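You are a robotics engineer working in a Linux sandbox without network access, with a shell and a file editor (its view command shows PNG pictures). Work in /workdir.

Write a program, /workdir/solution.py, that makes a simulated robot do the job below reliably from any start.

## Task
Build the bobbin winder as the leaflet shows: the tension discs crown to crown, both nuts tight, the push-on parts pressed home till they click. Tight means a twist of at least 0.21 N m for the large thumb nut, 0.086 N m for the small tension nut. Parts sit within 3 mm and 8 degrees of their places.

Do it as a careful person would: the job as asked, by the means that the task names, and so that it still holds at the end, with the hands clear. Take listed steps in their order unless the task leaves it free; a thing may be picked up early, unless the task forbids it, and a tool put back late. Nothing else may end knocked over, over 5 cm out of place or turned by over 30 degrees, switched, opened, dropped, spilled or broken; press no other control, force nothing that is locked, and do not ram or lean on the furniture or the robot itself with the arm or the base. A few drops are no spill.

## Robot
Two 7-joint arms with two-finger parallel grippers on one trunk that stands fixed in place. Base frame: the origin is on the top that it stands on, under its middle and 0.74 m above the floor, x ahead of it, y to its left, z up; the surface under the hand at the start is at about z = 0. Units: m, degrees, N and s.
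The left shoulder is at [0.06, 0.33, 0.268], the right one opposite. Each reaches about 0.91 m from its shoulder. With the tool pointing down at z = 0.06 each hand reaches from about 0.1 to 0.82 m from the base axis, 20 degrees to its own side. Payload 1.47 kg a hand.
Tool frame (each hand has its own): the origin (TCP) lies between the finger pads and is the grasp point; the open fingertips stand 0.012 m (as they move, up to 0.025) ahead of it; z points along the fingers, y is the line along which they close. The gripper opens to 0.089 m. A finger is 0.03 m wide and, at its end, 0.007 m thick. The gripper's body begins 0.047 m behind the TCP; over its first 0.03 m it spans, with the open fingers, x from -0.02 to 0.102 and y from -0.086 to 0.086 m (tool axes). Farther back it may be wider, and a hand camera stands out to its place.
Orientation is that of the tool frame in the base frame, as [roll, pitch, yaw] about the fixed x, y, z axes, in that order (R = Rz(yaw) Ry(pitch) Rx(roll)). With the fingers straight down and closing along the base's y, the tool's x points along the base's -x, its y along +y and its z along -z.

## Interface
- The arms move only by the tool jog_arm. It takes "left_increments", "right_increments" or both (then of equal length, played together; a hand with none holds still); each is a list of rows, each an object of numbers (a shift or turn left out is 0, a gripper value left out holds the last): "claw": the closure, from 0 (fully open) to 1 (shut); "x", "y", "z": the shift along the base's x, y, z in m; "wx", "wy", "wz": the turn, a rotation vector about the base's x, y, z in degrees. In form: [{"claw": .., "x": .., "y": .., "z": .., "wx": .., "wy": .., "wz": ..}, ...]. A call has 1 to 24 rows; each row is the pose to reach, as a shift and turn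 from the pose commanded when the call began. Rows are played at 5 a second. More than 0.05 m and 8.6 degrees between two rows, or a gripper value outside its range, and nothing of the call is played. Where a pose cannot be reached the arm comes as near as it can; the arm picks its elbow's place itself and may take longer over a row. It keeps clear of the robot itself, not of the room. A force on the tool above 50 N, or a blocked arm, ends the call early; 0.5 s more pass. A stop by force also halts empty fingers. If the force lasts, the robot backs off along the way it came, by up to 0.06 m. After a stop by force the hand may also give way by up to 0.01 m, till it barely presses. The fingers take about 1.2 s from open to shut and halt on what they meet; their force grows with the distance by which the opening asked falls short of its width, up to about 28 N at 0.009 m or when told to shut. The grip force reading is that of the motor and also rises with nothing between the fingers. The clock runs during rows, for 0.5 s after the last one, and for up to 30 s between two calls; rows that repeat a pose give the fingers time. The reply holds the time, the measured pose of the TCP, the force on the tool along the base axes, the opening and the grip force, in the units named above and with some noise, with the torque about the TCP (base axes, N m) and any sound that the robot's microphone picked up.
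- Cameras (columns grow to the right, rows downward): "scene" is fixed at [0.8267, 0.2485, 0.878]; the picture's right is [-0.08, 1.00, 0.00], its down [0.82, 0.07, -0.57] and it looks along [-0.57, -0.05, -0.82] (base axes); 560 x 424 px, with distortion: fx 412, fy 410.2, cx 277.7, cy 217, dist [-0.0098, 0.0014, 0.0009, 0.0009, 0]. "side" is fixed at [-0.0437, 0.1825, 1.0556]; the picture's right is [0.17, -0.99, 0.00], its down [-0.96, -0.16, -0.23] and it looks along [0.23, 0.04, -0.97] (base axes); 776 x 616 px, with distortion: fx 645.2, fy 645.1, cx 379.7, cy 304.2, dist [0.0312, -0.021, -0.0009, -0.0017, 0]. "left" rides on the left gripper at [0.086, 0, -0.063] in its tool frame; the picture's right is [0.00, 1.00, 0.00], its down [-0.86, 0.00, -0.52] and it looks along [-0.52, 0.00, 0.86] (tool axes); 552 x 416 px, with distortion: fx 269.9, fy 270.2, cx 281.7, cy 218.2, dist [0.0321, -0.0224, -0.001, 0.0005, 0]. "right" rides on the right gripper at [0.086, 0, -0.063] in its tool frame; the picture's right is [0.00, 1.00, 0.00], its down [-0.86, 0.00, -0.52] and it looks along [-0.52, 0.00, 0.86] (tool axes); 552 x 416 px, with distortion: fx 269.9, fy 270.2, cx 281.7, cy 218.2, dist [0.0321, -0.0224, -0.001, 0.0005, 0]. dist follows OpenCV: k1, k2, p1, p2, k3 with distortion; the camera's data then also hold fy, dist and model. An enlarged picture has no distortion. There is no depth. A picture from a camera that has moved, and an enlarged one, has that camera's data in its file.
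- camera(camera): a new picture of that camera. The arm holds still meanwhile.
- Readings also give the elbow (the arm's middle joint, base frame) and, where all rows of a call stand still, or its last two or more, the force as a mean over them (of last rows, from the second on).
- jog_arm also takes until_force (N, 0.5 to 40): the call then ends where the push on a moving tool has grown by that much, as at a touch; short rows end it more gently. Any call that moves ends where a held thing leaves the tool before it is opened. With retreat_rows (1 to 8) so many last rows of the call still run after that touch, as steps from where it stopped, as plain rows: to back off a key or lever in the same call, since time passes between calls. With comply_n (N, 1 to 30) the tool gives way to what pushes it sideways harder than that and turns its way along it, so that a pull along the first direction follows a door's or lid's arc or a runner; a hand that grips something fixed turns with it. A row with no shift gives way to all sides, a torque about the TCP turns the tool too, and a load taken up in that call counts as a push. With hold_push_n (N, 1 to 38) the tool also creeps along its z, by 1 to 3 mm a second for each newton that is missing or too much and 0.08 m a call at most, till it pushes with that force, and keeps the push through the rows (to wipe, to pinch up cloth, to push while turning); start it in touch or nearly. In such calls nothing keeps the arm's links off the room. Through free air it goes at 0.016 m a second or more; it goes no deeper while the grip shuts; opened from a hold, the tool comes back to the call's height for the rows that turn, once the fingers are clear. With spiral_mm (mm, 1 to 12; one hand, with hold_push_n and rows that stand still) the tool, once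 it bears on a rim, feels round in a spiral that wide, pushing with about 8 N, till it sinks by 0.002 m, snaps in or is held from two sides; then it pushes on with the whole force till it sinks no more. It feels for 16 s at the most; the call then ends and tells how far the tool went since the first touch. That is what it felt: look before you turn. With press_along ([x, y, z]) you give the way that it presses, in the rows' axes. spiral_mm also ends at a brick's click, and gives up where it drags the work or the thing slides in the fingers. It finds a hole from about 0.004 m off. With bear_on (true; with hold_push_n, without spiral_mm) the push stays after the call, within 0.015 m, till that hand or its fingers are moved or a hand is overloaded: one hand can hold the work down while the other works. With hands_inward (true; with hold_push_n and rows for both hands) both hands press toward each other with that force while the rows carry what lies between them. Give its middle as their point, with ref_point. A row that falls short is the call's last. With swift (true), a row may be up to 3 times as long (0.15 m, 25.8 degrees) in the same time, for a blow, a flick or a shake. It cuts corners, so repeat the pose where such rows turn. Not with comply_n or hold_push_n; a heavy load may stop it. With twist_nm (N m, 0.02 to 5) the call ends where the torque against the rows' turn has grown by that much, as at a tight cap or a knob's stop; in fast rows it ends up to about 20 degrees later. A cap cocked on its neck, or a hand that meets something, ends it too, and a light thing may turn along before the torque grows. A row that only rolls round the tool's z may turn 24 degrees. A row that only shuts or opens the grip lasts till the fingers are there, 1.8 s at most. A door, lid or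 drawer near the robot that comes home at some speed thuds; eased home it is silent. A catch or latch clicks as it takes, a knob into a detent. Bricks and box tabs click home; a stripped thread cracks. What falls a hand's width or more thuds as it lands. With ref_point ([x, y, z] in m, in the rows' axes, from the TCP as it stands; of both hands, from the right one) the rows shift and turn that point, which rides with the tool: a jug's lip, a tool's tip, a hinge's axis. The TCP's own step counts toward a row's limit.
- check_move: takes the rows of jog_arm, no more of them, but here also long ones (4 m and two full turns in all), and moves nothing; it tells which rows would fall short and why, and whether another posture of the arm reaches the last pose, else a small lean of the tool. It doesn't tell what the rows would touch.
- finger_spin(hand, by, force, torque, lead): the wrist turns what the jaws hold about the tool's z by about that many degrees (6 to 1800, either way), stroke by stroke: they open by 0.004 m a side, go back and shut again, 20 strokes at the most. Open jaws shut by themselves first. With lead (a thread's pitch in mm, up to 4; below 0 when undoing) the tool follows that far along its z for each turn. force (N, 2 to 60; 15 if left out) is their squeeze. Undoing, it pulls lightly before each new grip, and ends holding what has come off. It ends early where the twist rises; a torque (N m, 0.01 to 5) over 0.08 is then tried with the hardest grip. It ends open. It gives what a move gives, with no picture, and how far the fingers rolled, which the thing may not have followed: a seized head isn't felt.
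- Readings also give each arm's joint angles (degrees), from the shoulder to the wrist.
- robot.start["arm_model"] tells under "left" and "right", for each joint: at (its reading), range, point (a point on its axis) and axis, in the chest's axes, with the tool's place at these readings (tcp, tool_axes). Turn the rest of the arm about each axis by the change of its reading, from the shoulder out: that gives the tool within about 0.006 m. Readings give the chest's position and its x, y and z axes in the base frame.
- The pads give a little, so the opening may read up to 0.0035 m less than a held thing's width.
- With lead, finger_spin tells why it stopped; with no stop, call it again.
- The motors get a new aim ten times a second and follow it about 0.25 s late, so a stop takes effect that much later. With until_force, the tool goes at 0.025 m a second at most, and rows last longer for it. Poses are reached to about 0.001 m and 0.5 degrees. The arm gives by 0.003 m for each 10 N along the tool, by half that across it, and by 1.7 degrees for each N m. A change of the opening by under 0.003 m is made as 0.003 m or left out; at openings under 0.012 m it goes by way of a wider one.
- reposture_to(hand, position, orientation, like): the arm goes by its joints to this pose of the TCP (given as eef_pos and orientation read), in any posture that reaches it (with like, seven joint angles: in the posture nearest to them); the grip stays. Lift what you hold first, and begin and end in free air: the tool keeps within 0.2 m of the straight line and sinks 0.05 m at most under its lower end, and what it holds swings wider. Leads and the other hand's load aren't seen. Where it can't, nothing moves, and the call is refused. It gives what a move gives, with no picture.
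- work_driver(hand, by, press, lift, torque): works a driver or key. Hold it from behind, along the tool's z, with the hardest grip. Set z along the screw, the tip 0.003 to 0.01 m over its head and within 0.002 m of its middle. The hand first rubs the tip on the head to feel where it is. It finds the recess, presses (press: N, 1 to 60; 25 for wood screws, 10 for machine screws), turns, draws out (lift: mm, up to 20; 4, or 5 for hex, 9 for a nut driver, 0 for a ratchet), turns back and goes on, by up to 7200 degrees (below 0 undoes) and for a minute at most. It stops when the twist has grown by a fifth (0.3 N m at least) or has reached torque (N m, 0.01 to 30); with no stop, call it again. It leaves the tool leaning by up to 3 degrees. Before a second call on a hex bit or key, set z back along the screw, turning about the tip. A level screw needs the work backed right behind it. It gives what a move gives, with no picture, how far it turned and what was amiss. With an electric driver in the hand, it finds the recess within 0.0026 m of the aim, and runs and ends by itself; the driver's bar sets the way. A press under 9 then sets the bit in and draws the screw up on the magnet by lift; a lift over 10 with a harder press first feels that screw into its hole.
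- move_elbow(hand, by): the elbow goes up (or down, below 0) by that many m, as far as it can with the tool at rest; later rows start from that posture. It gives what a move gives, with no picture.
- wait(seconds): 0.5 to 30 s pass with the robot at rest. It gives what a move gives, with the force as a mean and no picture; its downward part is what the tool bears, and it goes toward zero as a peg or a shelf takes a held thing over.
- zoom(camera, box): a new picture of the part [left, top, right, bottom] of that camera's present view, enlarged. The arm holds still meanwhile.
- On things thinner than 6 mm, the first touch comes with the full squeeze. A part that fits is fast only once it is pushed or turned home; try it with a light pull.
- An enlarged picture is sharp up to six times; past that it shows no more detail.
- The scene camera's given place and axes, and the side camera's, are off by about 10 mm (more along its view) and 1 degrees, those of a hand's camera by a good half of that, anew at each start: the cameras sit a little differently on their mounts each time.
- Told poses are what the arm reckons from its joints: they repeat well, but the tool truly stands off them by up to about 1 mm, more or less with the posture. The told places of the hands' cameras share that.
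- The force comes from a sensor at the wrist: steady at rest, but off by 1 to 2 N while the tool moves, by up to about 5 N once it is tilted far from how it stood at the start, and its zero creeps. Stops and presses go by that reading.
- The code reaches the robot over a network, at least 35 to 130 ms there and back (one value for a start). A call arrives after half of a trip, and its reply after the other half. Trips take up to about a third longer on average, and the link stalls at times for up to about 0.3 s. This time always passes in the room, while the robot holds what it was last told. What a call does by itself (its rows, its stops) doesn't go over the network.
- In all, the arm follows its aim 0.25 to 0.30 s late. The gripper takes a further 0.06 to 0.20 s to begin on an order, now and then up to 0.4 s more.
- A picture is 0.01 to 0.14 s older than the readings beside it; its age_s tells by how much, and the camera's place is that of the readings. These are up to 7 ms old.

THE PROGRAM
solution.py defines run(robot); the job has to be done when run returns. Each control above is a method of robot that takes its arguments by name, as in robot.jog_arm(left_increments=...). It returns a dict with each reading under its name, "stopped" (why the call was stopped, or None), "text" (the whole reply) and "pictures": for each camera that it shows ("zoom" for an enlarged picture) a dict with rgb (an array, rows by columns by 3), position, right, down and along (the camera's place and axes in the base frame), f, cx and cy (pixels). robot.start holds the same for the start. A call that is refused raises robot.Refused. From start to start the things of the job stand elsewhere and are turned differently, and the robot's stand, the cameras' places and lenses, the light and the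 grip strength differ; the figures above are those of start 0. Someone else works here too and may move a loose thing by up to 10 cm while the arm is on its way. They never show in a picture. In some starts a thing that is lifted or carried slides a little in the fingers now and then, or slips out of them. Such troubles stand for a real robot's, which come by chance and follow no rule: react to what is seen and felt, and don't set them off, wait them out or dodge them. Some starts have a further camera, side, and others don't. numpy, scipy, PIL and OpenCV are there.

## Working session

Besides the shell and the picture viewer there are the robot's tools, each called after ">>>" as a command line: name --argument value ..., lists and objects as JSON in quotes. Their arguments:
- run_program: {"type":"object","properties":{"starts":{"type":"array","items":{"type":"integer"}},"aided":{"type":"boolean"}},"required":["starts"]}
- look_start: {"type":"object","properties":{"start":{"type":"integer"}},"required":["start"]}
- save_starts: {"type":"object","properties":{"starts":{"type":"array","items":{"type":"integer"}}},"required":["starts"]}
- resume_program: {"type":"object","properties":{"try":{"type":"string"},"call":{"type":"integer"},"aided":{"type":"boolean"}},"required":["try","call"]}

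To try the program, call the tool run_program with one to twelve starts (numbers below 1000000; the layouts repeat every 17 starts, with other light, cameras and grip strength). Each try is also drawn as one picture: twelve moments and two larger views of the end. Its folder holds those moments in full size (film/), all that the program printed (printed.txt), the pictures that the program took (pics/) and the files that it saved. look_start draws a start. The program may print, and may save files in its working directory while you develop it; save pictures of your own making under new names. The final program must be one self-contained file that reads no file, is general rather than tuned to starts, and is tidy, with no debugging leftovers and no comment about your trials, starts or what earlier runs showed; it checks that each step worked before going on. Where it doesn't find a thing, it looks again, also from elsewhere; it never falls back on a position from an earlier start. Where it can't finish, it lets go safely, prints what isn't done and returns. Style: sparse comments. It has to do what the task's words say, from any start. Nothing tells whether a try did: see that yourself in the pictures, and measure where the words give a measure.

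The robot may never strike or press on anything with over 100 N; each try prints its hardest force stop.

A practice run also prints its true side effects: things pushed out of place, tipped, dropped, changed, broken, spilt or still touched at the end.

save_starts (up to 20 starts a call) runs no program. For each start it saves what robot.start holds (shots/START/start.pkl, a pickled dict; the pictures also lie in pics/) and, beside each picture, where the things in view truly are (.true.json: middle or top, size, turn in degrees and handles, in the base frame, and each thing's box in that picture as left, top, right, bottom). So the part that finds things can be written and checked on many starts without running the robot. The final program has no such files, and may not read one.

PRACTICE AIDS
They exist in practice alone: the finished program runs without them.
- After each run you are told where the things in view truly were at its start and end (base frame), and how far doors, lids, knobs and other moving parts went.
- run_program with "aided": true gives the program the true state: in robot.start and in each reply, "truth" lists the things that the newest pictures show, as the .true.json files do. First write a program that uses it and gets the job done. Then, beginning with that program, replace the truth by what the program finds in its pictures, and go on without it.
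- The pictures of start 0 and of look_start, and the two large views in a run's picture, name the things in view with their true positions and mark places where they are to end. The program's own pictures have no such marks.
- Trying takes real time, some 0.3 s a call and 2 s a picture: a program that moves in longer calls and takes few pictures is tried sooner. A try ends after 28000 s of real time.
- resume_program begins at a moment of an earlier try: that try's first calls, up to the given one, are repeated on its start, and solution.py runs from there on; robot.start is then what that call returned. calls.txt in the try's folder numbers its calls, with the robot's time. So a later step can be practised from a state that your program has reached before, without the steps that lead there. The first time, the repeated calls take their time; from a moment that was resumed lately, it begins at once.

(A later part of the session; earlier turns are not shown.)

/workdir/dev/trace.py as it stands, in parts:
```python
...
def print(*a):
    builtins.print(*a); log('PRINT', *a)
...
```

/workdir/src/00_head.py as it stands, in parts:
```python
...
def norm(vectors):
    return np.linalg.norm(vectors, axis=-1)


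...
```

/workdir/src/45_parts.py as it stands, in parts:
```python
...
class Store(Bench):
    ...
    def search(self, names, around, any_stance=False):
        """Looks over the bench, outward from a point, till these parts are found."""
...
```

```bash
cd /workdir; for d in runs/0[2-6]*; do [ -f $d/log.txt ] || continue; a=$(grep "^PICK spool pin" $d/log.txt | tail -1 | sed 's/PICK spool pin //; s/off.*grip/grip/'); b=$(grep "^CHECK spool pin" $d/log.txt | tail -1 | sed 's/CHECK spool pin//'); c=$(grep "^HOME felt" $d/log.txt | head -1| sed 's/HOME felt//'); e=$(grep "^EASED spool pin" $d/log.txt | tail -1 | awk '{print $5, $NF}'); [ -n "$b" ] && echo "${d#runs/} | $a | $e | $b | $c"; done | tr -s ' ' | python3 -c "
import sys,re,numpy as np
for l in sys.stdin:
    p=l.split('|')
    try:
        x=np.array(re.search(r'\[(.*?)\]',p[3])[1].split(),float); h=np.array(re.search(r'\[(.*?)\]',p[4])[1].split(),float)
    except Exception: continue
    t=x[3:5]+np.degrees([-h[1],h[0]])/86
    g=re.search(r'grip \[(.*?)\]',p[1])[1].split()
    print(p[0].replace('start',''),p[1].split()[0][0],'lean',p[1].split()[4],'gx %.0f'%float(g[0]),'h',p[2].split()[0],'tilt %.1f'%np.linalg.norm(t),end=' ; ')
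"
```

```text
023_10  l lean 12 gx 0 h -0.20 tilt 0.9 ; 023_11  r lean 20 gx 6 h 1.00 tilt 1.5 ; 023_13  r lean 20 gx 6 h 0.18 tilt 2.5 ; 023_14  l lean 12 gx -0 h -1.40 tilt 0.5 ; 023_15  l lean 12 gx 0 h 0.19 tilt 0.8 ; 023_16  l lean 12 gx -0 h 2.39 tilt 0.2 ; 024_17  r lean 12 gx 0 h 0.18 tilt 0.1 ; 024_19  r lean 12 gx 0 h 0.01 tilt 0.3 ; 024_22  l lean 20 gx 6 h 1.01 tilt 0.9 ; 024_24  r lean 12 gx 0 h 0.41 tilt 0.5 ; 024_25  l lean 12 gx 0 h 0.14 tilt 0.4 ; 024_26  l lean 12 gx -0 h 1.35 tilt 1.4 ; 024_27  l lean 12 gx 0 h 0.44 tilt 0.1 ; 024_29  l lean 12 gx 0 h -0.46 tilt 0.3 ; 024_30  r lean 12 gx 0 h -0.72 tilt 0.5 ; 024_33  l lean 12 gx -0 h 0.58 tilt 1.0 ; 029_18  l lean 12 gx 0 h -0.43 tilt 0.2 ; 029_20  r lean 20 gx 6 h 0.41 tilt 0.6 ; 029_23  l lean 12 gx 0 h 0.13 tilt 0.2 ; 029_28  l lean 12 gx 0 h 0.46 tilt 3.4 ; 029_31  l lean 12 gx -0 h 1.19 tilt 0.6 ; 029_32  l lean 12 gx 0 h -0.09 tilt 0.1 ; 031_21  r lean 20 gx -6 h 0.75 tilt 0.6 ; 031_38  l lean 20 gx 6 h 0.12 tilt 0.3 ; 031_55  r lean 12 gx 0 h 1.09 tilt 0.2 ; 034_34  r lean 20 gx 6 h 0.05 tilt 0.5 ; 034_45  r lean 20 gx 6 h -0.10 tilt 0.9 ; 035_47  r lean 20 gx 6 h 1.12 tilt 1.0 ; 035_48  l lean 20 gx -6 h 0.02 tilt 0.2 ; 035_49  l lean 12 gx 0 h 0.95 tilt 0.6 ; 035_50  l lean 12 gx -0 h 1.22 tilt 0.7 ; 035_56  l lean 20 gx 6 h 0.58 tilt 1.0 ; 035_57  l lean 20 gx 6 h 0.81 tilt 0.9 ; 035_58  r lean 12 gx 0 h -0.26 tilt 0.4 ; 035_59  l lean 20 gx 6 h 0.42 tilt 0.6 ; 035_60  l lean 12 gx 0 h -0.42 tilt 1.0 ; 039_47  l lean 45 gx 24 h -9.20 tilt 3.2 ; 039_48  l lean 20 gx -6 h 0.06 tilt 0.2 ; 043_61  l lean 12 gx 0 h -0.31 tilt 0.7 ; 043_62  l lean 20 gx 6 h 0.48 tilt 0.7 ; 044_63  l lean 20 gx 6 h 0.57 tilt 0.3 ; 044_64  r lean 12 gx 0 h 0.02 tilt 0.5 ; 044_65  l lean 12 gx -0 h 0.72 tilt 0.6 ; 044_66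  l lean 12 gx 0 h -0.33 tilt 0.1 ; 044_67  l lean 12 gx -0 h 0.96 tilt 0.4 ; 044_68  r lean 12 gx 0 h 0.19 tilt 0.2 ; 044_70  l lean 20 gx 6 h 0.22 tilt 0.2 ; 044_71  l lean 20 gx 6 h -0.27 tilt 0.6 ; 044_74  l lean 12 gx 0 h -1.31 tilt 1.0 ; 045_75  l lean 55 gx 18 h -0.40 tilt 0.5 ; 045_77  l lean 12 gx 0 h 0.06 tilt 0.6 ; 045_78  r lean 20 gx 6 h -1.11 tilt 2.1 ; 052_79  r lean 20 gx 6 h -0.44 tilt 0.3 ; 052_80  l lean 12 gx 0 h 0.03 tilt 0.7 ; 052_81  r lean 20 gx 6 h -0.25 tilt 0.7 ; 052_82  l lean 12 gx -0 h 0.46 tilt 1.2 ; 052_83  l lean 12 gx 0 h 0.50 tilt 0.3 ; 052_84  l lean 12 gx -0 h -0.44 tilt 0.1 ; 052_85  r lean 20 gx 6 h -0.07 tilt 0.3 ; 052_87  r lean 20 gx 6 h 0.44 tilt 1.7 ; 052_88  l lean 20 gx 6 h -0.13 tilt 0.7 ; 052_89  r lean 12 gx -0 h 1.51 tilt 0.7 ; 052_91  l lean 20 gx 6 h -0.01 tilt 0.8 ; 053_65  l lean 12 gx 0 h 0.27 tilt 0.2 ; 054_75  r lean 12 gx 0 h 0.15 tilt 0.6 ; 054_92  r lean 12 gx 0 h -0.06 tilt 0.7 ; 057_101  r lean 20 gx 6 h -0.38 tilt 0.9 ; 057_95  l lean 12 gx 0 h 1.07 tilt 0.4 ; 057_96  r lean 20 gx 6 h -0.28 tilt 0.8 ; 058_107  l lean 12 gx 0 h -0.40 tilt 0.4 ; 058_108  l lean 20 gx 6 h 0.49 tilt 0.8 ; 058_109  r lean 12 gx 0 h -0.20 tilt 0.8 ; 058_110  l lean 12 gx 0 h 1.37 tilt 0.1 ; 058_111  l lean 12 gx 0 h -0.01 tilt 0.2 ; 058_112  l lean 12 gx 0 h 1.01 tilt 0.4 ; 058_113  r lean 12 gx 0 h 0.48 tilt 0.7 ; 058_114  l lean 12 gx 0 h 0.14 tilt 1.1 ; 058_115  r lean 12 gx 0 h 0.09 tilt 0.5 ; 058_116  l lean 12 gx -0 h -0.68 tilt 0.3 ; 058_117  l lean 12 gx 0 h 1.15 tilt 0.5 ; 058_118  l lean 12 gx 0 h 0.12 tilt 0.4 ; 060_123  l lean 12 gx -0 h 0.89 tilt 0.8 ; 060_132  r lean 20 gx 6 h -0.50 tilt 0.8 ; 061_119  r lean 12 gx 0 h -0.09 tilt 0.3 ; 061_123  r lean 12 gx -0 h 0.22 tilt 0.4 ; 061_157  r lean 12 gx 0 h -0.23 tilt 0.3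 ; 
```

```bash
cd /workdir; n=$(grep -n "===== spool pin" runs/061_start157/log.txt | cut -d: -f1); sed -n "$n,+66p" runs/061_start157/log.txt | grep  "^  \[\|^  view" | cut -c1-210; sed -n 1,131p src/30_kit.py
```

```text
  [1822.4] jog_arm right_increments:2r:claw=0.80 -> [165.3 113.5 112.5] w17.6 F [-0.2  0.3  0. ]   | 
  [1824.4] reposture_to hand:right like:[67, -10, 0, 142, -1, 60, -5] -> [193.7 -28.1 138. ] w17.6 F [ 0.1 -0.3 -0.6] dq 1.0  | 
  [1825.7] wait seconds:0.5 -> [193.7 -28.  138.1] w17.6 F [ 0.  -0.2 -0.4]   | 
  view 183 right at [190. -38.  35.] 116.60000000000001
  [1826.8] jog_arm right_increments:1r:x=-0.32 y=-1.12 z=-12.45 wy=0.00 -> [193.4 -29.7 125.9] w17.6 F [ 0.   0.  -0.4]   | 
  [1830.8] jog_arm right_increments:17r:z=-67.55 until_force:4 -> [193.7 -29.5  58. ] w17.6 F [ 0.1 -0.3 -0.7]   | 
  [1832.1] jog_arm right_increments:3r:z=-3.00 until_force:3 -> [193.7 -29.5  54.6] w17.6 F [ 0.3 -0.3 -0.6]   | 
  [1834.0] jog_arm right_increments:3r:claw=1.00 -> [193.7 -29.6  54.5] w6.4 F [ 0.3 -0.4 -0.5]   | 
  [1835.1] wait seconds:0.5 -> [193.7 -29.6  54.5] w6.4 F [ 0.2 -0.3 -0.5]   | 
  view 184 right at [190. -40.  35.] 108.0
  [1836.3] jog_arm right_increments:2r:z=6.00 -> [193.4 -29.9  61. ] w6.4 F [ 0.  -0.4 -0.9]   | 
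  [1837.3] jog_arm right_increments:2r:z=77.00 -> [193.2 -29.7 137.9] w6.4 F [ 0.2 -0.1 -0.7]   | 
  [1838.8] reposture_to hand:right like:[79, 3, 0, 131, 2, 58, 6] -> [130.6  56.5 118.3] w6.4 F [ 0.1 -0.3 -0.8] dq 10.0  | 
  [1840.0] wait seconds:0.5 -> [130.8  55.8 118.4] w6.4 F [ 0.1 -0.3 -0.8]   | 
  view 185 right at [127.  47.  99.] 108.0
  view 186 right at [127.  46.  12.] 34
  [1843.7] jog_arm right_increments:10r:x=-0.08 y=-0.21 z=-49.84 wx=0.01 wy=0.07 until_force:6 -> [130.8  55.6  69. ] w6.4 F [-0.1 -0.1 -0.8]   | 
  [1844.8] jog_arm right_increments:2r:x=-0.04 z=-2.00 -> [130.8  55.6  67.1] w6.4 F [ 0.1 -0.5 -0.8]   | 
  [1845.9] jog_arm right_increments:2r:x=-0.02 y=-0.05 z=-2.00 -> [130.7  55.8  64.9] w6.4 F [ 0.2 -0.4 -0.7]   | 
  [1847.0] jog_arm right_increments:2r:x=0.04 y=-0.15 z=-2.00 wx=-0.00 wy=0.00 wz=0.00 -> [130.8  55.8  62.7] w6.4 F [ 0.3 -0.4 -0.5]   | 
  [1848.0] jog_arm right_increments:2r:y=-0.17 z=-2.00 wx=-0.01 wy=0.00 wz=0.00 -> [131.   55.8  61.3] w6.4 F [ 0.  -0.9  1.6]   | 
  [1849.1] jog_arm right_increments:2r:x=-0.23 y=-0.57 z=-2.00 wx=-0.07 wy=0.02 wz=0.00 -> [131.3  55.6  60.9] w6.4 F [0.3 1.1 2.9]   | 
  [1850.2] jog_arm right_increments:2r:x=-0.32 y=-0.81 z=-1.49 wx=-0.14 wy=0.04 wz=0.00 -> [131.1  55.3  60.6] w6.4 F [0.7 1.  5.3]   | 
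  [1851.2] jog_arm right_increments:2r:x=-0.64 y=-0.09 z=-1.46 wx=-0.07 wy=0.04 wz=3.00 -> [130.5  56.1  59.9] w6.4 F [0.6 0.5 7.8]   | 
  [1852.3] jog_arm right_increments:2r:x=0.68 z=-1.94 wx=0.02 wy=-0.02 wz=-3.00 -> [131.2  56.1  58.6] w6.4 F [ 0.8 -1.1 10.2]   | 
  [1853.4] jog_arm right_increments:2r:x=-0.15 y=-0.78 z=-1.95 wx=-0.08 wy=0.02 wz=0.00 -> [131.1  55.7  58.2] w6.4 F [-0.8 -0.2 11.6]   | 
  [1854.5] jog_arm right_increments:2r:x=0.18 y=-1.15 z=-1.43 wx=-0.15 wy=0.02 wz=-3.00 -> [131.7  55.6  55.9] w6.4 F [0.7 1.7 9. ]   | 
  [1855.5] jog_arm right_increments:2r:x=-0.20 y=1.47 z=-1.90 wx=0.19 wy=-0.03 wz=3.00 -> [131.2  56.   54.4] w6.4 F [-1.  -1.5 12.7]   | heard: snap
  [1856.6] jog_arm right_increments:2r:x=0.51 y=1.93 z=5.94 wx=0.31 wy=-0.09 wz=-0.00 -> [131.2  56.   54.4] w6.4 F [ 0.   0.4 -0.1]   | 
  [1857.9] jog_arm right_increments:2r:claw=0.84 -> [131.2  56.   54.4] w14.1 F [-0.2 -0.2 -0.6]   | 
  [1858.9] jog_arm right_increments:2r:z=64.07 -> [130.7  54.6 117.9] w14.1 F [ 0.1 -0.5 -0.6]   | 
  [1860.1] wait seconds:0.5 -> [130.7  55.  119.3] w14.1 F [ 0.  -0.2 -0.5]   | 
  view 187 right at [127.  46.  35.] 116.60000000000001
  [1864.1] reposture_to hand:right like:[67, 1, 11, 130, 2, 61, 6] -> [130.5  55.7 135.7] w14.1 F [ 0.2 -0.3 -0.5] dq 0.0  | 
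  [1865.6] reposture_to hand:right like:[76, -26, 0, 158, 0, 48, 41] -> [135.2 -39.1 135.6] w14.1 F [ 0.  -0.6 -0.7] dq 2.0  | 
  [1866.5] reposture_to hand:right like:[76, -22, 0, 160, 0, 42, 41] -> [134.9 -38.8 110.8] w14.1 F [ 0.1 -0.5 -0.5] dq 3.0  | 
  [1868.3] jog_arm right_increments:2r:claw=0.52 -> [135.  -38.7 111. ] w42.9 F [ 0.2 -0.3 -0.3]   | 
  [1869.5] wait seconds:0.5 -> [135.  -38.7 111. ] w42.9 F [ 0.1 -0.3 -0.4]   | 
  view 188 right at [135. -39.  22.] 57.2
  [1870.9] jog_arm right_increments:2r:x=-0.39 y=-1.04 z=-54.00 wx=-0.00 wy=0.00 -> [135.  -40.   56.6] w42.9 F [ 0.3 -0.3 -0.4]   | 
  [1872.2] jog_arm right_increments:3r:z=-11.00 until_force:4 -> [135.4 -39.5  45.9] w42.9 F [ 0.2 -0.5 -0.6]   | 
  [1873.4] jog_arm right_increments:3r:z=-3.00 until_force:3 -> [135.1 -39.3  42.6] w42.9 F [ 0.1 -0.4 -0.6]   | 
  [1875.3] jog_arm right_increments:3r:claw=1.00 -> [135.2 -39.2  42.8] w32.0 F [ 0.1 -0.3 -0.3]   | 


# ---------------------------------------------------------------- the kit

TOP = 12  # height of the plate and of the peg board
PLATE, BOARD = Slab(268.6, 122.6, TOP), Slab(159.6, 159.6, TOP)
PEG_PITCH, PEG_RADIUS, PEG_SHOULDER = 55, 6.5, 20
LEAFLET_WIDTH, LEAFLET_HEIGHT, LEAFLET_SLOPE = 420, 310, 60
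SITES = {'axle': (-70, 0), 'pin': (-0.6, 0), 'post': (52, -32), 'guide hole': (52, 35), 'spool hole': (105, 12)}
CRANK_RADIUS, CRANK_FOOT = 42, 9.2


def ring(bore, radius, height, inner, outer):
    return Solid([(bore, inner), (bore + inner, 0), (radius - outer, 0), (radius, outer), (radius, height - outer),
                  (radius - outer, height), (bore + inner, height), (bore, height - inner)])


def stud(collar, shoulder, radius, height, chamfer):
    return Solid([(0, 0), (collar, 0), (collar, shoulder - 0.5), (collar - 0.5, shoulder), (radius, shoulder),
                  (radius, height - chamfer), (radius - chamfer, height), (0, height)])


def upside_down(solid):
    return Solid((solid.outline * [1, -1] + [0, solid.height])[::-1])


HOLE = Solid([(0, 0), (3.45, 0), (3.45, 0.02), (0, 0.02)])
SCREW = Solid([(0, 0), (4.5, 0), (4.5, 1), (3.7, 2), (0, 2)])
CRANK_PIN = Solid([(0, 0), (3, 0), (3, 15.4), (2, 16.4), (0, 16.4)])
FIXTURES = {'axle': stud(12, 6, 4, 44, 1.5), 'pin': stud(8, 4, 3, 17.5, 1), 'post': stud(7.5, 12, 3, 46, 1.3),
            'guide hole': HOLE, 'spool hole': HOLE}
SCREWS = [(u, v, 0) for u in (-124.2, 124.2) for v in (-51.1, 51.1)]
DISC = Solid([(3.33, 0), (13, 0), (13, 1.5), (10, 2.63), (7, 3.45), (3.33, 4)])

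BUSH = ring(4.25, 8, 24.3, 1, 1)
SPINDLE = Solid([(0, 0), (12.1, 0), (12.5, 0.4), (12.5, 1.4), (12, 1.9), (9, 1.9), (9, 20.9), (8, 21.9), (2.9, 21.9),
                 (2.9, 34.9), (1.9, 35.9), (0, 35.9)])
BOBBIN = Solid([(3.1, 0), (10.2, 0), (10.2, 1.2), (4.8, 1.2), (4.8, 10.3), (10.2, 10.3), (10.2, 11.5), (3.5, 11.5),
                (3.1, 11.1)])
WHEEL = Solid([(8.26, 1), (9.26, 0), (53.5, 0), (55, 1.5), (55, 7.7), (53.5, 9.2), (50.8, 9.2), (50.75, 9.15),
               (49.6, 9.15), (49.55, 9.2), (16, 9.2), (16, 21.6), (15.4, 22.2), (8.76, 22.2), (8.26, 21.7)])
THUMB_NUT = Solid([(4.3, 0), (9, 0), (9, 3), (14, 3), (14, 14.5), (13.5, 15), (4.9, 15), (4.3, 14.4)])
KNOB = Solid([(0, 0), (8.2, 0), (9, 0.8), (9, 17.5), (10.5, 23), (10.5, 30), (9.7, 32.4), (7.5, 34), (0, 34)])
GUIDE_POST = Solid([(0, 0), (2, 0), (3, 1), (3, 8), (7, 8), (7, 24), (4.2, 27), (4.2, 29), (7, 32), (7, 39.5),
                    (6.2, 41), (4.5, 42), (0, 42)])
SPOOL_PIN = Solid([(0, 0), (2, 0), (3, 1), (3, 8), (9, 8), (9, 15.2), (8.2, 16), (3.25, 16), (3.25, 85), (2.25, 86),
                   (0, 86)])
PIN_TIP = Solid([(0, 85), (3.25, 85), (2.25, 86), (0, 86)])
PIN_COLLAR = Solid([(0, 0), (2, 0), (3, 1), (3, 8), (9, 8), (9, 15.2), (8.2, 16), (0, 16)])
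SPOOL = Solid([(3.7, 0), (13.5, 0), (13.5, 4.1), (10.5, 4.1), (12.5, 8), (12.5, 47.5), (10.5, 51.4), (13.5, 51.4),
               (13.5, 55.5), (3.7, 55.5)])
STOPPER = Solid([(3.2, 0), (14, 0), (14, 2.3), (13.5, 2.8), (8, 2.8), (8, 12.3), (7.3, 13), (4, 13), (3.2, 12.2)])

# The jaws take a part by a width at a height, their tips that much deeper.
Hold = namedtuple('Hold', 'width height depth')

# The parts in the leaflet's order. Each slides a way along its host, till its foot is seat above the host's foot.
Part = namedtuple('Part', 'solid tint holds host way seat')
PARTS = {
    'bush': Part(BUSH, 'brass', [Hold(16, 17, 8)], 'axle', 38, 6),
    'spindle': Part(SPINDLE, 'steel', [Hold(18, 17, 10)], 'pin', 13.5, 4),
    'tyre': Part(ring(9.17, 14, 8, 1, 1.6), 'black', [Hold(28, 4, 3)], 'spindle', 19.9, 2),
    'bobbin': Part(BOBBIN, 'steel', [Hold(20.4, 6, 6)], 'spindle', 13.9, 22),
    'wheel': Part(WHEEL, 'red', [Hold(32, 17, 5.5)], 'axle', 23.9, 6.4),
    'washer': Part(ring(4.34, 12.5, 2.4, 0.6, 0.5), 'steel', [Hold(25, 1.2, 4)], 'axle', 13.7, 30.3),
    'large nut': Part(THUMB_NUT, 'brass', [Hold(28, 9, 5)], 'axle', 11.3, 32.7),
    'knob': Part(KNOB, 'wood', [Hold(21, 26, 8)], 'crank pin', 16.4, 0),
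    'lower disc': Part(DISC, 'steel', [Hold(26, 0.8, 4)], 'post', 34, 12),
    'upper disc': Part(upside_down(DISC), 'steel', [Hold(26, 3.2, 4)], 'post', 30, 16),
    'spring': Part(ring(4.8, 6.3, 14.2, 0.5, 0.5), 'black', [Hold(12.6, 9, 6)], 'post', 26, 20),
    'small nut': Part(ring(3.3, 10.4, 12, 0.6, 0.5), 'black', [Hold(20.8, 7, 4.5)], 'post', 12, 34),
    'guide post': Part(GUIDE_POST, 'white', [Hold(14, 35, 16), Hold(14, 18, 16)], 'guide hole', 8, -8),
    'spool pin': Part(SPOOL_PIN, 'steel', [Hold(6.5, 44, 16)], 'spool hole', 8, -8),
    'felt': Part(ring(3.9, 16, 4, 0.7, 0.5), 'red', [Hold(32, 2, 4)], 'spool pin', 70, 16),
    'spool': Part(SPOOL, 'green', [Hold(27, 52, 12)], 'spool pin', 66, 20),
    'stopper': Part(STOPPER, 'blue', [Hold(16, 9, 4.5), Hold(28, 1.4, 4)], 'spool pin', 10.5, 75.5)}
REVERSIBLE = ('bush', 'tyre', 'bobbin', 'washer', 'spring', 'small nut', 'felt', 'spool')
SNUG = ('bush', 'spindle', 'bobbin', 'wheel')
PUSH_ON = ('tyre', 'knob', 'guide post', 'spool pin', 'stopper')
NUTS = {'large nut': (1.25, 0.21), 'small nut': (1.0, 0.086)}  # pitch and least twist in N m

# Ranges of log(red / green), log(blue / green) and log(green).
TINTS = {'brass': ((0, 0.9), (-4, -0.6), (0, 9)), 'wood': ((0.2, 0.6), (-0.85, -0.35), (3.6, 9)),
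         'red': ((0.55, 4), (-0.6, 0.3), (0, 9)), 'green': ((-4, -0.2), (-0.5, 0.2), (0, 9)),
         'blue': ((-4, 0), (0.25, 4), (0, 9)), 'black': ((-0.3, 0.35), (-0.35, 0.25), (0, 3.9)),
         'steel': ((-0.2, 0.4), (-0.35, 0.2), (3.5, 9)), 'white': ((-0.2, 0.3), (-0.3, 0.2), (3.8, 9))}


def tint_match(name, colours, distance):
    """From 0 to 1, how well colours suit a part; steel mirrors any colour, so from close by its outline has to do."""
    tint, light = PARTS[name].tint, np.log(colours.reshape(-1, 3) + 10)
    hues, (low, high) = np.c_[light[:, ::2] - light[:, 1:2], light[:, 1]], np.transpose(TINTS[tint])
    share = ((hues > low) & (hues < high)).all(1).sum() / max(len(hues), 1)
    return np.clip(4 * share, 0.8 * (tint == 'steel' and distance < 230), 1)


def on_plate(plate, site, height=0):
    return plate @ frame((*SITES[site], height))


def plate_bodies(plate):
    return ([(solid, on_plate(plate, site)) for site, solid in FIXTURES.items()]
            + [(SCREW, plate @ frame(at)) for at in SCREWS])


def blocks_of(solid, pose):
    """Upright cylinders that fill a body."""
    levels = np.unique(solid.outline[:, 1])
    radii = [np.flatnonzero(solid.mask[int((a + b) / 2 / solid.GRAIN) + 4]).max(initial=0) * solid.GRAIN + 0.3
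             for a, b in zip(levels, levels[1:])]
    runs = []
    for low, high, radius in zip(levels, levels[1:], radii):
        if runs and abs(radius - runs[-1][2]) < 2.5:
            runs[-1] = (runs[-1][0], high, max(radius, runs[-1][2]))
        else:
            runs.append((low, high, radius))
    return [cylinder(pose @ frame(low * Z), radius, high - low) for low, high, radius in runs]


def crank_of(wheel):
    return wheel @ frame((CRANK_RADIUS, 0, CRANK_FOOT))


def bodies_of(name, pose):
    return [(PARTS[name].solid, pose)] + [(CRANK_PIN, crank_of(pose))] * (name == 'wheel')


def skin_of(solid):
    """Small spheres over the outside of a body."""
    return np.array([(r * np.cos(angle), r * np.sin(angle), z, 1) for r, z in solid.outline
                     for angle in np.linspace(0, 2 * np.pi, int(np.clip(r, 8, 24)), False)])
```

```bash
cd /workdir; grep "^PICK\|^GRIP.*rest\|^CHECK\|^HOME\|CALIB\|calib\|^PRESSED" runs/061_start157/log.txt | cut -c1-130 | tr -s ' ' | head -90
```

```text
PICK bush left cost 5.6 lean 26 off [ 1.64 -2.48 0. ] [-0. 0. 0.] grip [ 7.45 -0. 32.57]
PICK bush left cost 5.2 lean 20 off [ 2.76 -0.25 -0. ] [ 0. 0. -0.] grip [ 5.81 -0. 33.27]
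GRIP bush rest [ 0.48 -0.15 -0. 0.03 0.01 -0.31] 0.40
HOME bush [-0.25 -1.01] 0.71 126
CHECK bush [-0.27 0.09 0.09 1.24 -0.01 0. ] 0.93
PICK spindle right cost 3.6 lean 0 off [-0.24 -0.82 0. ] [-0. 0. 0.] grip [ 0. -0. 32.3]
GRIP spindle rest [ 0.09 0.13 0.08 0.13 -0.02 -0.01] 0.71
HOME spindle [-0.22 -0.26] 0.90 123
CHECK spindle [-0.24 0.12 -0.09 0.23 0.03 -0. ] 0.78
PICK tyre right cost 5.1 lean 12 off [-0.07 -0.95 0. ] [-0. 0. -0.] grip [ 2.62 0. 25.98]
GRIP tyre rest [-0.22 0.16 -0.07 -0.23 -0.17 1.24] 0.80
HOME tyre [0.08 0.05] 0.86 231
CHECK tyre [-0.13 -0.16 1.36 0.12 0.11 0. ] 0.94
PRESSED tyre h -0.33 snaps 1
CHECK tyre [-0.06 0.05 -0.03 0.03 0.41 -0. ] 0.93
PICK bobbin left cost 6.3 lean 12 off [ 1.57 -2.62 -0. ] [0. 0. 0.] grip [ 3.5 0. 28.45]
PICK bobbin left cost 5.5 lean 12 off [-0.01 -0.32 0. ] [-0. 0. 0.] grip [ 3.5 0. 28.45]
GRIP bobbin rest [ 0.55 1.39 0.09 0.09 0.03 -0.5 ] 0.79
HOME bobbin [-1.3 -1.36] 0.89 136
CHECK bobbin [-0.24 0.19 -0.42 0.42 -0.29 0. ] 0.88
GRIP bush rest [ 0.84 0.26 0.07 -0.17 -0.23 0.01] 0.72
PICK wheel right cost 8.0 lean 0 off [ 0.03 -0.62 0.02] [ -0.01 -0.01 147.27] grip [ 0. -0. 36.35]
PICK wheel right cost 7.3 lean 0 off [-0.74 -0.22 -0.01] [-0. 0.01 0.07] grip [-0. 0. 36.35]
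GRIP wheel rest [ 0.18 0.1 -0.2 0.01 0.04 -0.14] 0.86
HOME wheel [0. 0.] 0.00 0
CHECK wheel [-0.17 0.09 -0.01 -0.04 -0.02 0.05] 0.89
PICK bush right cost 12.3 lean 12 off [-1.75 0.05 -0. ] [0. 0. 0.] grip [ 3.53 0. 33.92]
GRIP bush rest [-0.11 0.15 0.09 0. -0.08 -0. ] 0.68
HOME bush [ 0.33 -0.41] 0.85 71
CHECK bush [ 0.02 -0.07 17.71 0.4 0.21 -0. ] 0.97
PRESSED bush h -0.81 snaps 0
CHECK bush [ 0.08 -0.01 -0.09 0.06 0.47 0. ] 0.91
PICK washer right cost 8.9 lean 12 off [-0.55 -0.33 0. ] [ 0. 0. -0.] grip [ 0.25 -0. 22.36]
GRIP washer rest [-0.21 0.18 -0.07 -0.02 -0.37 0.12] 0.76
HOME washer [-0.1 0.17] 0.76 56
CHECK washer [ 0.07 0.28 -0.46 1.36 -1.79 0. ] 0.66
PICK large nut right cost 14.1 lean 12 off [-0.3 0.28 0. ] [ 0. -0. 0.] grip [-7.13 -0. 30.49]
GRIP large nut rest [-0.12 0.14 0.02 0.11 0.53 -0.57] 0.60
PICK large nut right cost 7.9 lean 0 off [ 0.05 -0.73 -0. ] [0. 0. 0.] grip [ 0. 0. 29.07]
GRIP large nut rest [-0.11 0.09 0.07 0.05 0.57 -0.01] 0.55
HOME large nut [-0.08 -0.15] 0.74 51
CHECK large nut [ 0.13 0. -1.05 -1.04 0.16 0. ] 0.80
PICK knob left cost 10.7 lean 46 off [ 2. -0.54 0. ] [-0.01 0.01 -0.21] grip [ 8.63 -0. 38. ]
GRIP knob rest [ 0.66 0.69 -0.01 -0. 0.04 0.1 ] 0.42
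HOME knob [-1.24 -0.66] 0.95 21
CHECK knob [-0.04 -0.39 0.81 -0.82 -0.49 0. ] 0.78
PRESSED knob h -1.65 snaps 1
CHECK knob [-0.03 -0.05 -0.33 -0.41 -0.5 -0. ] 0.76
PICK lower disc right cost 3.4 lean 0 off [-0.56 -0.59 0. ] [0. 0. 0.] grip [ 0. -0. 21.95]
GRIP lower disc rest [ 0.04 0.15 0.01 0.05 0. -0. ] 0.77
HOME lower disc [-0.29 -0.25] 0.77 139
CHECK lower disc [-0.26 0.03 0.01 -2.41 -1.83 -0. ] 0.82
PICK upper disc left cost 5.1 lean 0 off [-0.87 -0.73 0. ] [0. 0. 0.] grip [ 0. 0. 24.35]
GRIP upper disc rest [ 0.39 1.39 -0. 0.13 -0.14 0. ] 0.83
HOME upper disc [-1.59 -1.34] 0.84 81
CHECK upper disc [ 0.53 0.15 -0.04 0.57 -0.26 -0. ] 0.97
PICK spring left cost 5.2 lean 0 off [-0.31 -0.83 -0. ] [0. 0. 0.] grip [-0. 0. 28.23]
GRIP spring rest [-0.45 0.1 0.01 -0.03 0.05 -0. ] 0.54
HOME spring [-0.86 -1.34] 0.92 73
CHECK spring [-0.14 -0.08 1.04 0.42 0.91 -0. ] 0.53
PICK small nut right cost 4.3 lean 0 off [ 1.23 -2.42 -0. ] [-0. -0. -0.] grip [-0. 0. 27.78]
GRIP small nut rest [ 0.31 0.08 0.06 0.08 0.3 -0.03] 0.76
HOME small nut [ 0.08 -0.08] 0.87 52
CHECK small nut [-0.33 -0.17 -0.31 0.21 -0.34 0. ] 0.92
PICK guide post right cost 10.1 lean 0 off [ 0.27 0.31 -0. ] [ 0. -0. -0.03] grip [35. 0. 18.96]
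GRIP guide post rest [ 0.04 0.15 -0.02 -0. -0.03 0.13] 0.71
PICK guide post right cost 8.0 lean 45 off [-0.37 -0.19 0. ] [-0. 0. -0.09] grip [15.75 0. 47.1 ]
GRIP guide post rest [ 0.32 0.08 -0.03 0.03 -0.07 -0.65] 0.69
HOME guide post [ 0.32 -0.13] 0.72 26
CHECK guide post [-0.03 0.02 0.26 0.09 0.13 -0. ] 0.69
PICK spool pin right cost 3.7 lean 12 off [-0.32 -1.12 0. ] [0. 0. 0.] grip [ 0.15 0. 52.04]
GRIP spool pin rest [ 0.02 -0.16 0. -0.2 0.03 1.09] 0.51
HOME spool pin [-0.11 -0.2 ] 0.86 26
CHECK spool pin [ 0. 0.07 0.42 -2.2 1.13 0. ] 0.75
PICK felt right cost 8.5 lean 0 off [-0.39 -1.04 0. ] [-0. 0. 0.] grip [-0. -0. 22.85]
GRIP felt rest [-0.02 0.15 0.01 0.14 0.08 0. ] 0.88
HOME felt [-1.23 -3.16] 0.87 26
CHECK felt [-0.05 -0.12 0.09 -0.51 0.29 0. ] 0.96
PICK spool right cost 1.0 lean 0 off [-0.68 -1.83 0. ] [ 0. 0. -0.] grip [ 0. 0. 65.12]
GRIP spool rest [-0.03 0.15 -0.11 0.06 0.37 0.01] 0.85
HOME spool [0.29 0.65] 0.83 26
CHECK spool [ 0.37 -0.26 0.56 -0.09 -0.09 0. ] 0.92
PICK stopper left cost 4.4 lean 0 off [-1.86 -0.95 -0. ] [ 0. -0. 0.] grip [-0. -0. 29.79]
GRIP stopper rest [ 0.51 1.21 0.02 0.03 -0.01 -0. ] 0.61
HOME stopper [-2.24 -0.47] 0.88 26
CHECK stopper [-0.24 0.47 2.51 -1.61 -0.36 -0. ] 0.82
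PRESSED stopper h 1.22 snaps 0
CHECK stopper [-0.27 0.04 6.94 -2.75 -0.62 -0. ] 0.52
PRESSED stopper h -0.08 snaps 0
CHECK stopper [-0.22 0.16 9.58 -9.7 -0.05 0.01] 0.40
```

```bash
cd /workdir; cat src/40_find.py; ls runs/061_start157/film | tail -4
```

```text
# ---------------------------------------------------------------- finding things

YAWS = np.arange(0, 360, 15)


class Bench(Rig):
    """Finds the plate, the leaflet, the peg board and the loose parts."""

    def __init__(self, robot):
        super().__init__(robot)
        self.plate = self.room = self.board = self.leaflet = None
        self.board_share = 0
        self.start_shape = np.vstack([self.body(hand, hand.joints)[0] for hand in self.hands])

    def ready_hands(self):
        return sorted((hand for hand in self.hands if hand.plate is not None), key=lambda hand: hand is not self.busy)

    def look(self, hands, point, distance, span, yaws=YAWS, yaw_costs=0, skip=()):
        """Brings a hand's camera to see a point from this distance; returns the hand and its picture."""
        poses, costs = [], []
        for tilt in (0, -18, 18):
            for yaw, cost in zip(yaws, np.broadcast_to(yaw_costs, len(yaws))):
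                pose = downward(yaw, tilt)
                poses.append(moved(pose, point - apply(pose, CAMERA_AT + distance * unit(np.array([-0.47, 0, 1])))))
                costs.append(cost + abs(tilt) / 18)
        sight = self.in_sight([apply(pose, CAMERA_AT) for pose in poses], point, ('unseen', *skip))
        costs = costs + 6 * np.exp(-np.maximum(sight, 0) / (0.12 * span))
        options = [option._replace(cost=option.cost + (hand is not hands[0]))
                   for hand in hands for option in self.options(hand, poses, FULL_OPENING, costs=costs)]
        option = self.reach(options)
        return (None, None) if option is None else (option.hand, self.zoom(option.hand, point, span))

    def set_plate(self, plate):
        self.plate = plate
        self.room = plate if place_of(plate) @ plate[:3, 1] > 0 else plate @ frame(turn=180 * Z)
        self.room = moved(self.room, -place_of(self.room) * Z)
        self.things['plate'] = [box(plate, -PLATE.half - TOP * Z, PLATE.half)]
        for site in ('axle', 'pin', 'post'):
            self.things[site] = blocks_of(FIXTURES[site], on_plate(plate, site))

    def set_leaflet(self, foot, half_width):
        """The leaflet leans back from its foot line, and the bench may end right behind it."""
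        self.leaflet = (foot, half_width)
        slope = foot @ frame(turn=LEAFLET_SLOPE * X)
        depth = LEAFLET_HEIGHT * np.cos(np.radians(LEAFLET_SLOPE))
        self.things['leaflet'] = [box(slope, (-half_width, -4, -60), (half_width, LEAFLET_HEIGHT, 6)),
                                  box(foot, (-half_width, 0.6 * depth, 0), (half_width, 1.3 * depth, 160))]
        own = np.vstack([self.start_shape, [(*hand.foot, 150) for hand in self.hands]])
        local = apply(inverse(self.room), own[:, :3])
        back = max(apply(inverse(self.room), place_of(foot))[1] + depth, (local[:, 1] + own[:, 3]).max())
        left, right = min(-580, local[:, 0].min() - 150), max(580, local[:, 0].max() + 300)
        self.things['walls'] = [box(self.room, low, high) for low, high in (
            ((-2000, back, 0), (2000, 2000, 2000)), ((-2000, -2000, 0), (left, 2000, 2000)),
            ((right, -2000, 0), (2000, 2000, 2000)))]

    def find_plate(self):
        """Finds the plate, with the hands kept high and over the ground that the arms covered at the start."""
        for hand in self.hands:
            self.jog(hand, moved(hand.aim, max(0, 400 - hand.pose[2, 3]) * Z), FULL_OPENING)
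        self.things['unseen'] = [box(frame(), (-900, -900, 0), (900, 900, 95))]
        sides = [frame(turn=yaw * Z) for yaw in YAWS[::2]]
        reaches = [(self.start_shape[:, :3] @ side[:3, 0] + self.start_shape[:, 3]).max() for side in sides]
        self.things['walls'] = [box(side, (max(reach, 250) + 10, -2000, 0), (2000, 2000, 2000))
                                for side, reach in zip(sides, reaches)]
        for distance in (470, 520, 490, 560):
            pictures = [self.call('camera', camera=name)['pictures'][name] for name in self.robot.start['pictures']]
            guesses = [find_dark_slab(View(picture), PLATE, TOP) for picture in pictures]
            for _, guess in sorted(guesses, key=lambda guess: -guess[0] + 9 * (norm(place_of(guess[1])) > 750))[:3]:
                nearer = sorted(self.hands, key=lambda hand: norm(hand.foot - place_of(guess)))
                hand, view = self.look(nearer, place_of(guess), distance, 330,
                                       yaw_costs=self.random.uniform(0, 1, len(YAWS)))
                if view is not None and self.confirm_plate(view):
                    return hand
        raise Impasse('the base plate was not found')

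    def confirm_plate(self, view):
        rough, found = find_dark_slab(view, PLATE, TOP)[1], []
        for way in (rough, rough @ frame(turn=180 * Z)):
            def bodies(x):
                return [(view, *body) for body in plate_bodies(shifted(way, x))]

            x = fit_from_afar(bodies, np.zeros(6), [15, 15, 9, 0.7, 0.7, 3], 35)
            shares = [view.support(solid, pose, slack=1.2)[0] for _, solid, pose in bodies(x)]
            found.append((np.mean(shares[:len(FIXTURES)]), shifted(way, x)))
        (worse, _), (better, plate) = sorted(found, key=lambda entry: entry[0])
        #L log('   plate %.2f %.2f' % (worse, better), place_of(plate))
        if better < max(0.4, worse + 0.15):
            return False
        self.set_plate(frame((*place_of(plate)[:2], TOP), heading(plate[:3, 0]) * Z))
        self.set_leaflet(self.room @ frame((40, 140, 0)), 320)
        return True

    def calibrate(self, hand):
        """Learns how the camera truly sits on the hand, and where the plate stands by this arm's reckoning."""
        views, seen, plate = [], [], self.plate
        for height, along in ((240, 0), (200, -40), (170, 40), (125, -65), (125, 65), (125, 0)):
            crowding = sum((3 * np.cos(np.radians(YAWS - yaw) / 2) ** 8 for yaw in seen), 0 * YAWS)
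            poses = [moved(downward(yaw), apply(plate, (share * along, 0, height)))
                     for share in (1, 0.5, 0) for yaw in YAWS]
            costs = np.add.outer([0, 2, 4], crowding).ravel()
            option = self.reach(self.options(hand, poses, FULL_OPENING, costs=costs))
            if option is not None:
                seen.append(heading(option.pose[:, 0]))
                views.append(self.zoom(hand, place_of(option.pose) - (height - 10) * Z, height))
        if len(views) < 3:
            return

        def bodies(x):
            listed = plate_bodies(shifted(plate, np.r_[x[6:9], 0, 0, x[9]]))
            for view in views:
                view.set_mount(frame(x[:3], x[3:6]))
            return [(view, solid, pose) for view in views for solid, pose in listed]

        sigma = np.array([7, 7, 9, 0.8, 0.8, 0.8, 12, 12, 0.05, 3])
        x = fit_from_afar(bodies, fit_from_afar(bodies, np.zeros(10), sigma, 27), sigma, 12)
        x = fit(bodies, x, sigma, [2.5, 1.5, 1, 0.7])
        plate, x[6:] = shifted(plate, np.r_[x[6:9], 0, 0, x[9]]), 0
        x[8] = self.feel_plate(hand, plate) - plate[2, 3]
        x[:3] += x[8] * CAMERA[:3, :3].T @ -Z
        x = fit(bodies, x, sigma, [1, 0.7, 0.5, 0.5])
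        if np.median([view.support(solid, pose, slack=0.4)[0] for view, solid, pose in bodies(x)
                      if view.shows(place_of(pose))]) > 0.3:
            hand.mount, hand.plate = frame(x[:3], x[3:6]), shifted(plate, np.r_[x[6:9], 0, 0, x[9]])

    def feel_plate(self, hand, plate):
        """The height of the plate's top, by a light touch of the shut fingertips."""
        reach = tip_reach(10)
        poses = [moved(downward(yaw), apply(plate, (u, v, reach + 5))) for yaw in YAWS
                 for u, v in ((5, 38), (-25, -38), (-25, 38))]
        option = self.reach(self.options(hand, poses, 10, rise=85, near=('plate',), held=('unseen',)))
        level = plate[2, 3]
        if option is not None:
            self.jog(hand, option.pose)
            if self.jog(hand, raised(option.pose, -9), step=1, until_force=3):
                level = np.clip(hand.pose[2, 3] - reach, level - 2, level + 2)
            self.withdraw(hand)
        return level

    def find_leaflet(self, hand):
        """Finds the line where the bench's colour gives way to the whiter paper."""
        toward = heading(-self.room[:3, 1])
        _, view = self.look([hand], apply(self.room, (40, 170, 0)), 450, 600, toward + np.array([0, -15, 15]))
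        if view is None:
            return
        us, vs, count = np.arange(-400, 480, 2), np.arange(90, 360, 2), LEAFLET_WIDTH // 2
        found = []
        for yaw in np.arange(-14, 14.1, 1):
            base = self.room @ frame(turn=yaw * Z)
            image, shown = view.from_above(base, us, vs)
            white = np.where(shown, np.log((image[..., 2] + 8) / (image[..., 1] + 8)), np.nan)
            rise = np.nan_to_num(np.clip(white[6:] - white[:-6], -0.12, 0.12)).astype(np.float32)
            found.append((cv2.GaussianBlur(cv2.blur(rise, (count, 1)), (1, 7), 1.5), base))
        score, base = max(found, key=lambda entry: entry[0].max())
        row = score.max(1).argmax()
        likely = us[score[row] > 0.96 * score.max()]
        if score.max() > 0.03:
            self.set_leaflet(base @ frame(((likely[0] + likely[-1]) / 2, vs[row + 3], 0)),
                             (LEAFLET_WIDTH + likely[-1] - likely[0]) / 2 + 5)

    def find_board(self, view):
        def over_plate(points):
            return (abs(apply(inverse(self.plate), points)) < PLATE.half + 8)[..., :2].all(-1)

        def share(pose):
            found, length = view.support(BOARD, pose, slack=1)
            return found * min(1, length / 150)

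        if self.board_share > 0.6 and not view.shows(place_of(self.board), -60):
            return
        contrast, rough = find_dark_slab(view, BOARD, TOP, over_plate)
        if contrast < 0.35:
            return
        starts = [shifted(rough, np.r_[rough[:3, :2] @ (u, v), 0, 0, 0]) for u in (-7, 0, 7) for v in (-7, 0, 7)]
        poses = [shifted(start, fit(lambda x: [(view, BOARD, shifted(start, x))], np.zeros(6), [6, 6, 0.1, 0.1, 0.1, 3],
                                    [4, 3, 2, 1.5])) for start in starts]
        found = max(poses, key=share)
        if self.board is not None and share(found) < max(share(self.board), min(self.board_share, 0.6)):
            return
        self.board, self.board_share = found, share(found)
        self.things['board'] = [box(self.board, -BOARD.half - TOP * Z, BOARD.half)]
        self.things['pegs'] = [cylinder(self.board @ frame((u * PEG_PITCH, v * PEG_PITCH, 0)), PEG_RADIUS, 11)
                               for u in (-1, 0, 1) for v in (-1, 0, 1)]

    def in_view(self, view, points):
        """Whether the picture shows these places on the bench, and some room round them."""
        framed = view.shows(points[:, None] + 16 * np.array([X, -X, Y, -Y]), spare=3).all(1)
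        clear = self.in_sight(view.eye, points, ('unseen', 'pegs', *PARTS, *SITES)) > 2
        return framed & clear & (norm(points - view.eye) < 560)

    def on_bench(self, points):
        solid = [block for name in ('leaflet', 'walls', 'mast', 'feet') for block in self.things[name]]
        return distances(solid, np.c_[points, np.full(len(points), 4)]) > 0
08_2033s.png
09_2637s.png
10_2923s.png
11_3284s.png
```

```bash
cd /workdir; n=$(grep -n "===== stopper" runs/061_start157/log.txt | cut -d: -f1); sed -n "$n,+260p" runs/061_start157/log.txt | grep  "^  view\|^CHECK\|^PRESSED\|EASED" | head -20; cat dev/show.py; sed -n 1,34p runs/061_start157/log.txt | cut -c1-170
```

```text
  view 198 left at [ 191. -149.   25.] 52.800000000000004
  view 199 left at [ 189. -149.   25.] 50.0
  view 200 left at [128.  47. 123.] 50.0
  view 201 left at [129.  48.  84.] 34
EASED stopper h -1.18 way 10.5 lift 0.0 snaps 1
  view 202 left at [126.  46.  84.] 52.800000000000004
CHECK stopper [-0.24  0.47  2.51 -1.61 -0.36 -0.  ] 0.82
PRESSED stopper h 1.22 snaps 0
  view 203 left at [126.  46.  84.] 52.800000000000004
CHECK stopper [-0.27  0.04  6.94 -2.75 -0.62 -0.  ] 0.52
PRESSED stopper h -0.08 snaps 0
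  view 204 left at [126.  46.  84.] 52.800000000000004
CHECK stopper [-0.22  0.16  9.58 -9.7  -0.05  0.01] 0.40
  view 205 left at [126.  46.  89.] 63.300000000000004
CHECK stopper [ 0.16  0.05  1.37  0.13  0.37 -0.  ] 0.12
  view 206 left at [126.  46.  89.] 63.300000000000004
CHECK stopper [-0.03  0.2  -0.3  -0.44 -0.43  0.  ] 0.23
  view 207 left at [126.  46.  89.] 63.300000000000004
CHECK stopper [ 0.17 -0.03  1.17 -0.37  1.12 -0.  ] 0.17
  view 208 left at [126.  46.   8.] 300
from rv import *
# show.py run start cols scale idx...
o=loadrun2(sys.argv[1],sys.argv[2]); ids=[int(a) for a in sys.argv[5:]]
sheet([np.asarray(o['views'][i]['pic']['rgb']) for i in ids],int(sys.argv[3]),'/workdir/v/a.png',float(sys.argv[4]),[f"{i} {o['views'][i]['tag']} {o['views'][i]['fn']}" for i in ids])
  [1.0] jog_arm left_increments:2r:z=64.80 claw=0.00 -> [354.5 296.8 400.1] w88.8 F [-0.2  0.2 -0.1]   | 
  [2.7] jog_arm right_increments:4r:z=124.90 claw=0.00 -> [462.1 -32.6 399.7] w88.8 F [-0.2  0.   0. ]   | 
  [7.8] reposture_to hand:left like:[80, -25, -7, 113, -3, 99, -153] -> [168.7  40.4 393.7] w88.8 F [-0.2  0.1  0. ] dq 1.0  | 
  [12.9] reposture_to hand:left like:[83, 1, 0, 92, 0, 87, 23] -> [ 115.4 -146.6  374.6] w88.8 F [-0.1  0.2  0. ] dq 6.0  | 
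  [14.0] wait seconds:0.5 -> [ 115.6 -146.6  374.6] w88.8 F [0.1 0.2 0. ]   | 
  view 0 left at [ 59. -48.  12.] 330
   plate 0.07 0.85 [111.66 145.03   1.42]
  [17.5] reposture_to hand:right like:[71, -32, -40, 113, -19, 92, -70] -> [ 407.8 -236.4  379.8] w88.8 F [0.1 0.2 0.1] dq 3.0  | 
  [20.8] reposture_to hand:left like:[65, -39, 0, 131, 0, 87, -100] -> [180.2  78.  343.8] w88.8 F [-0.1  0.   0.2] dq 0.0  | 
  [21.9] wait seconds:0.5 -> [180.2  77.8 343.9] w88.8 F [-0.1  0.   0.3]   | 
  view 1 left at [282. 105.   0.] 600
  [23.9] reposture_to hand:left like:[74, -61, 0, 157, 0, 85, -121] -> [111.8 145.4 251.2] w88.8 F [ 0.2  0.  -0.2] dq 1.0  | 
  [25.0] wait seconds:0.5 -> [111.9 145.3 252.1] w88.8 F [ 0.  -0.1  0. ]   | 
  view 2 left at [112. 145.  22.] 240
  [28.1] reposture_to hand:left like:[70, -74, 0, 167, 0, 87, -20] -> [111.7 184.9 212. ] w88.8 F [-0.2  0.4 -0.1] dq 1.0  | 
  [29.2] wait seconds:0.5 -> [111.7 184.9 211.9] w88.8 F [-0.4  0.1  0.1]   | 
  view 3 left at [112. 185.  22.] 200
  [32.5] reposture_to hand:left like:[77, -50, 0, 164, 0, 66, 92] -> [111.9 105.3 181.9] w88.8 F [-0.2  0.2  0. ] dq 3.0  | 
  [33.6] wait seconds:0.5 -> [111.9 105.4 181.9] w88.8 F [-0.3  0.2  0.1]   | 
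  view 4 left at [112. 105.  22.] 170
  [35.7] reposture_to hand:left like:[109, -86, -39, 176, -39, 89, 77] -> [112.4 177.9 137.4] w88.8 F [-0.2  0.2  0.2] dq 6.0  | 
  [36.8] wait seconds:0.5 -> [112.4 178.  137.5] w88.8 F [-0.2  0.1  0.3]   | 
  view 5 left at [112. 178.  22.] 125
  [39.3] reposture_to hand:left like:[78, -38, 0, 166, 0, 52, 153] -> [112.6  80.2 136.9] w88.8 F [0.  0.1 0.3] dq 3.0  | 
  [40.4] wait seconds:0.5 -> [112.5  80.5 136.9] w88.8 F [-0.2  0.   0. ]   | 
  view 6 left at [112.  80.  22.] 125
  [45.1] reposture_to hand:left like:[112, -72, -39, 173, -38, 77, -28] -> [111.8 145.  137.4] w88.8 F [-0.2  0.   0.1] dq 3.0  | 
  [46.2] wait seconds:0.5 -> [111.8 145.1 137.4] w88.8 F [-0.2  0.   0.1]   | 
  view 7 left at [112. 145.  22.] 125
  [50.0] reposture_to hand:left like:[84, -52, -33, 115, -27, 110, 38] -> [320.7 261.  420.5] w88.8 F [-0.2  0.3 -0.2] dq 5.0  | 
  [52.5] reposture_to hand:right like:[84, 1, 0, 112, 0, 67, -66] -> [112.3 144.8 251.8] w88.8 F [0.  0.2 0. ] dq 1.0  | 
  [53.6] wait seconds:0.5 -> [112.2 144.8 251.9] w88.8 F [ 0.   0.1 -0.1]   | 
  view 8 right at [112. 145.  22.] 240
  [55.8] reposture_to hand:left like:[101, -32, -40, 113, -20, 92, 20] -> [314.6  75.6 380.2] w88.8 F [0.1 0.1 0. ] dq 6.0  | 
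```

```bash
cd /workdir/dev; OMP_NUM_THREADS=1 python3 show.py 61 157 3 0.75 201 202 203 204 205 206
```

```text
(no output)
```

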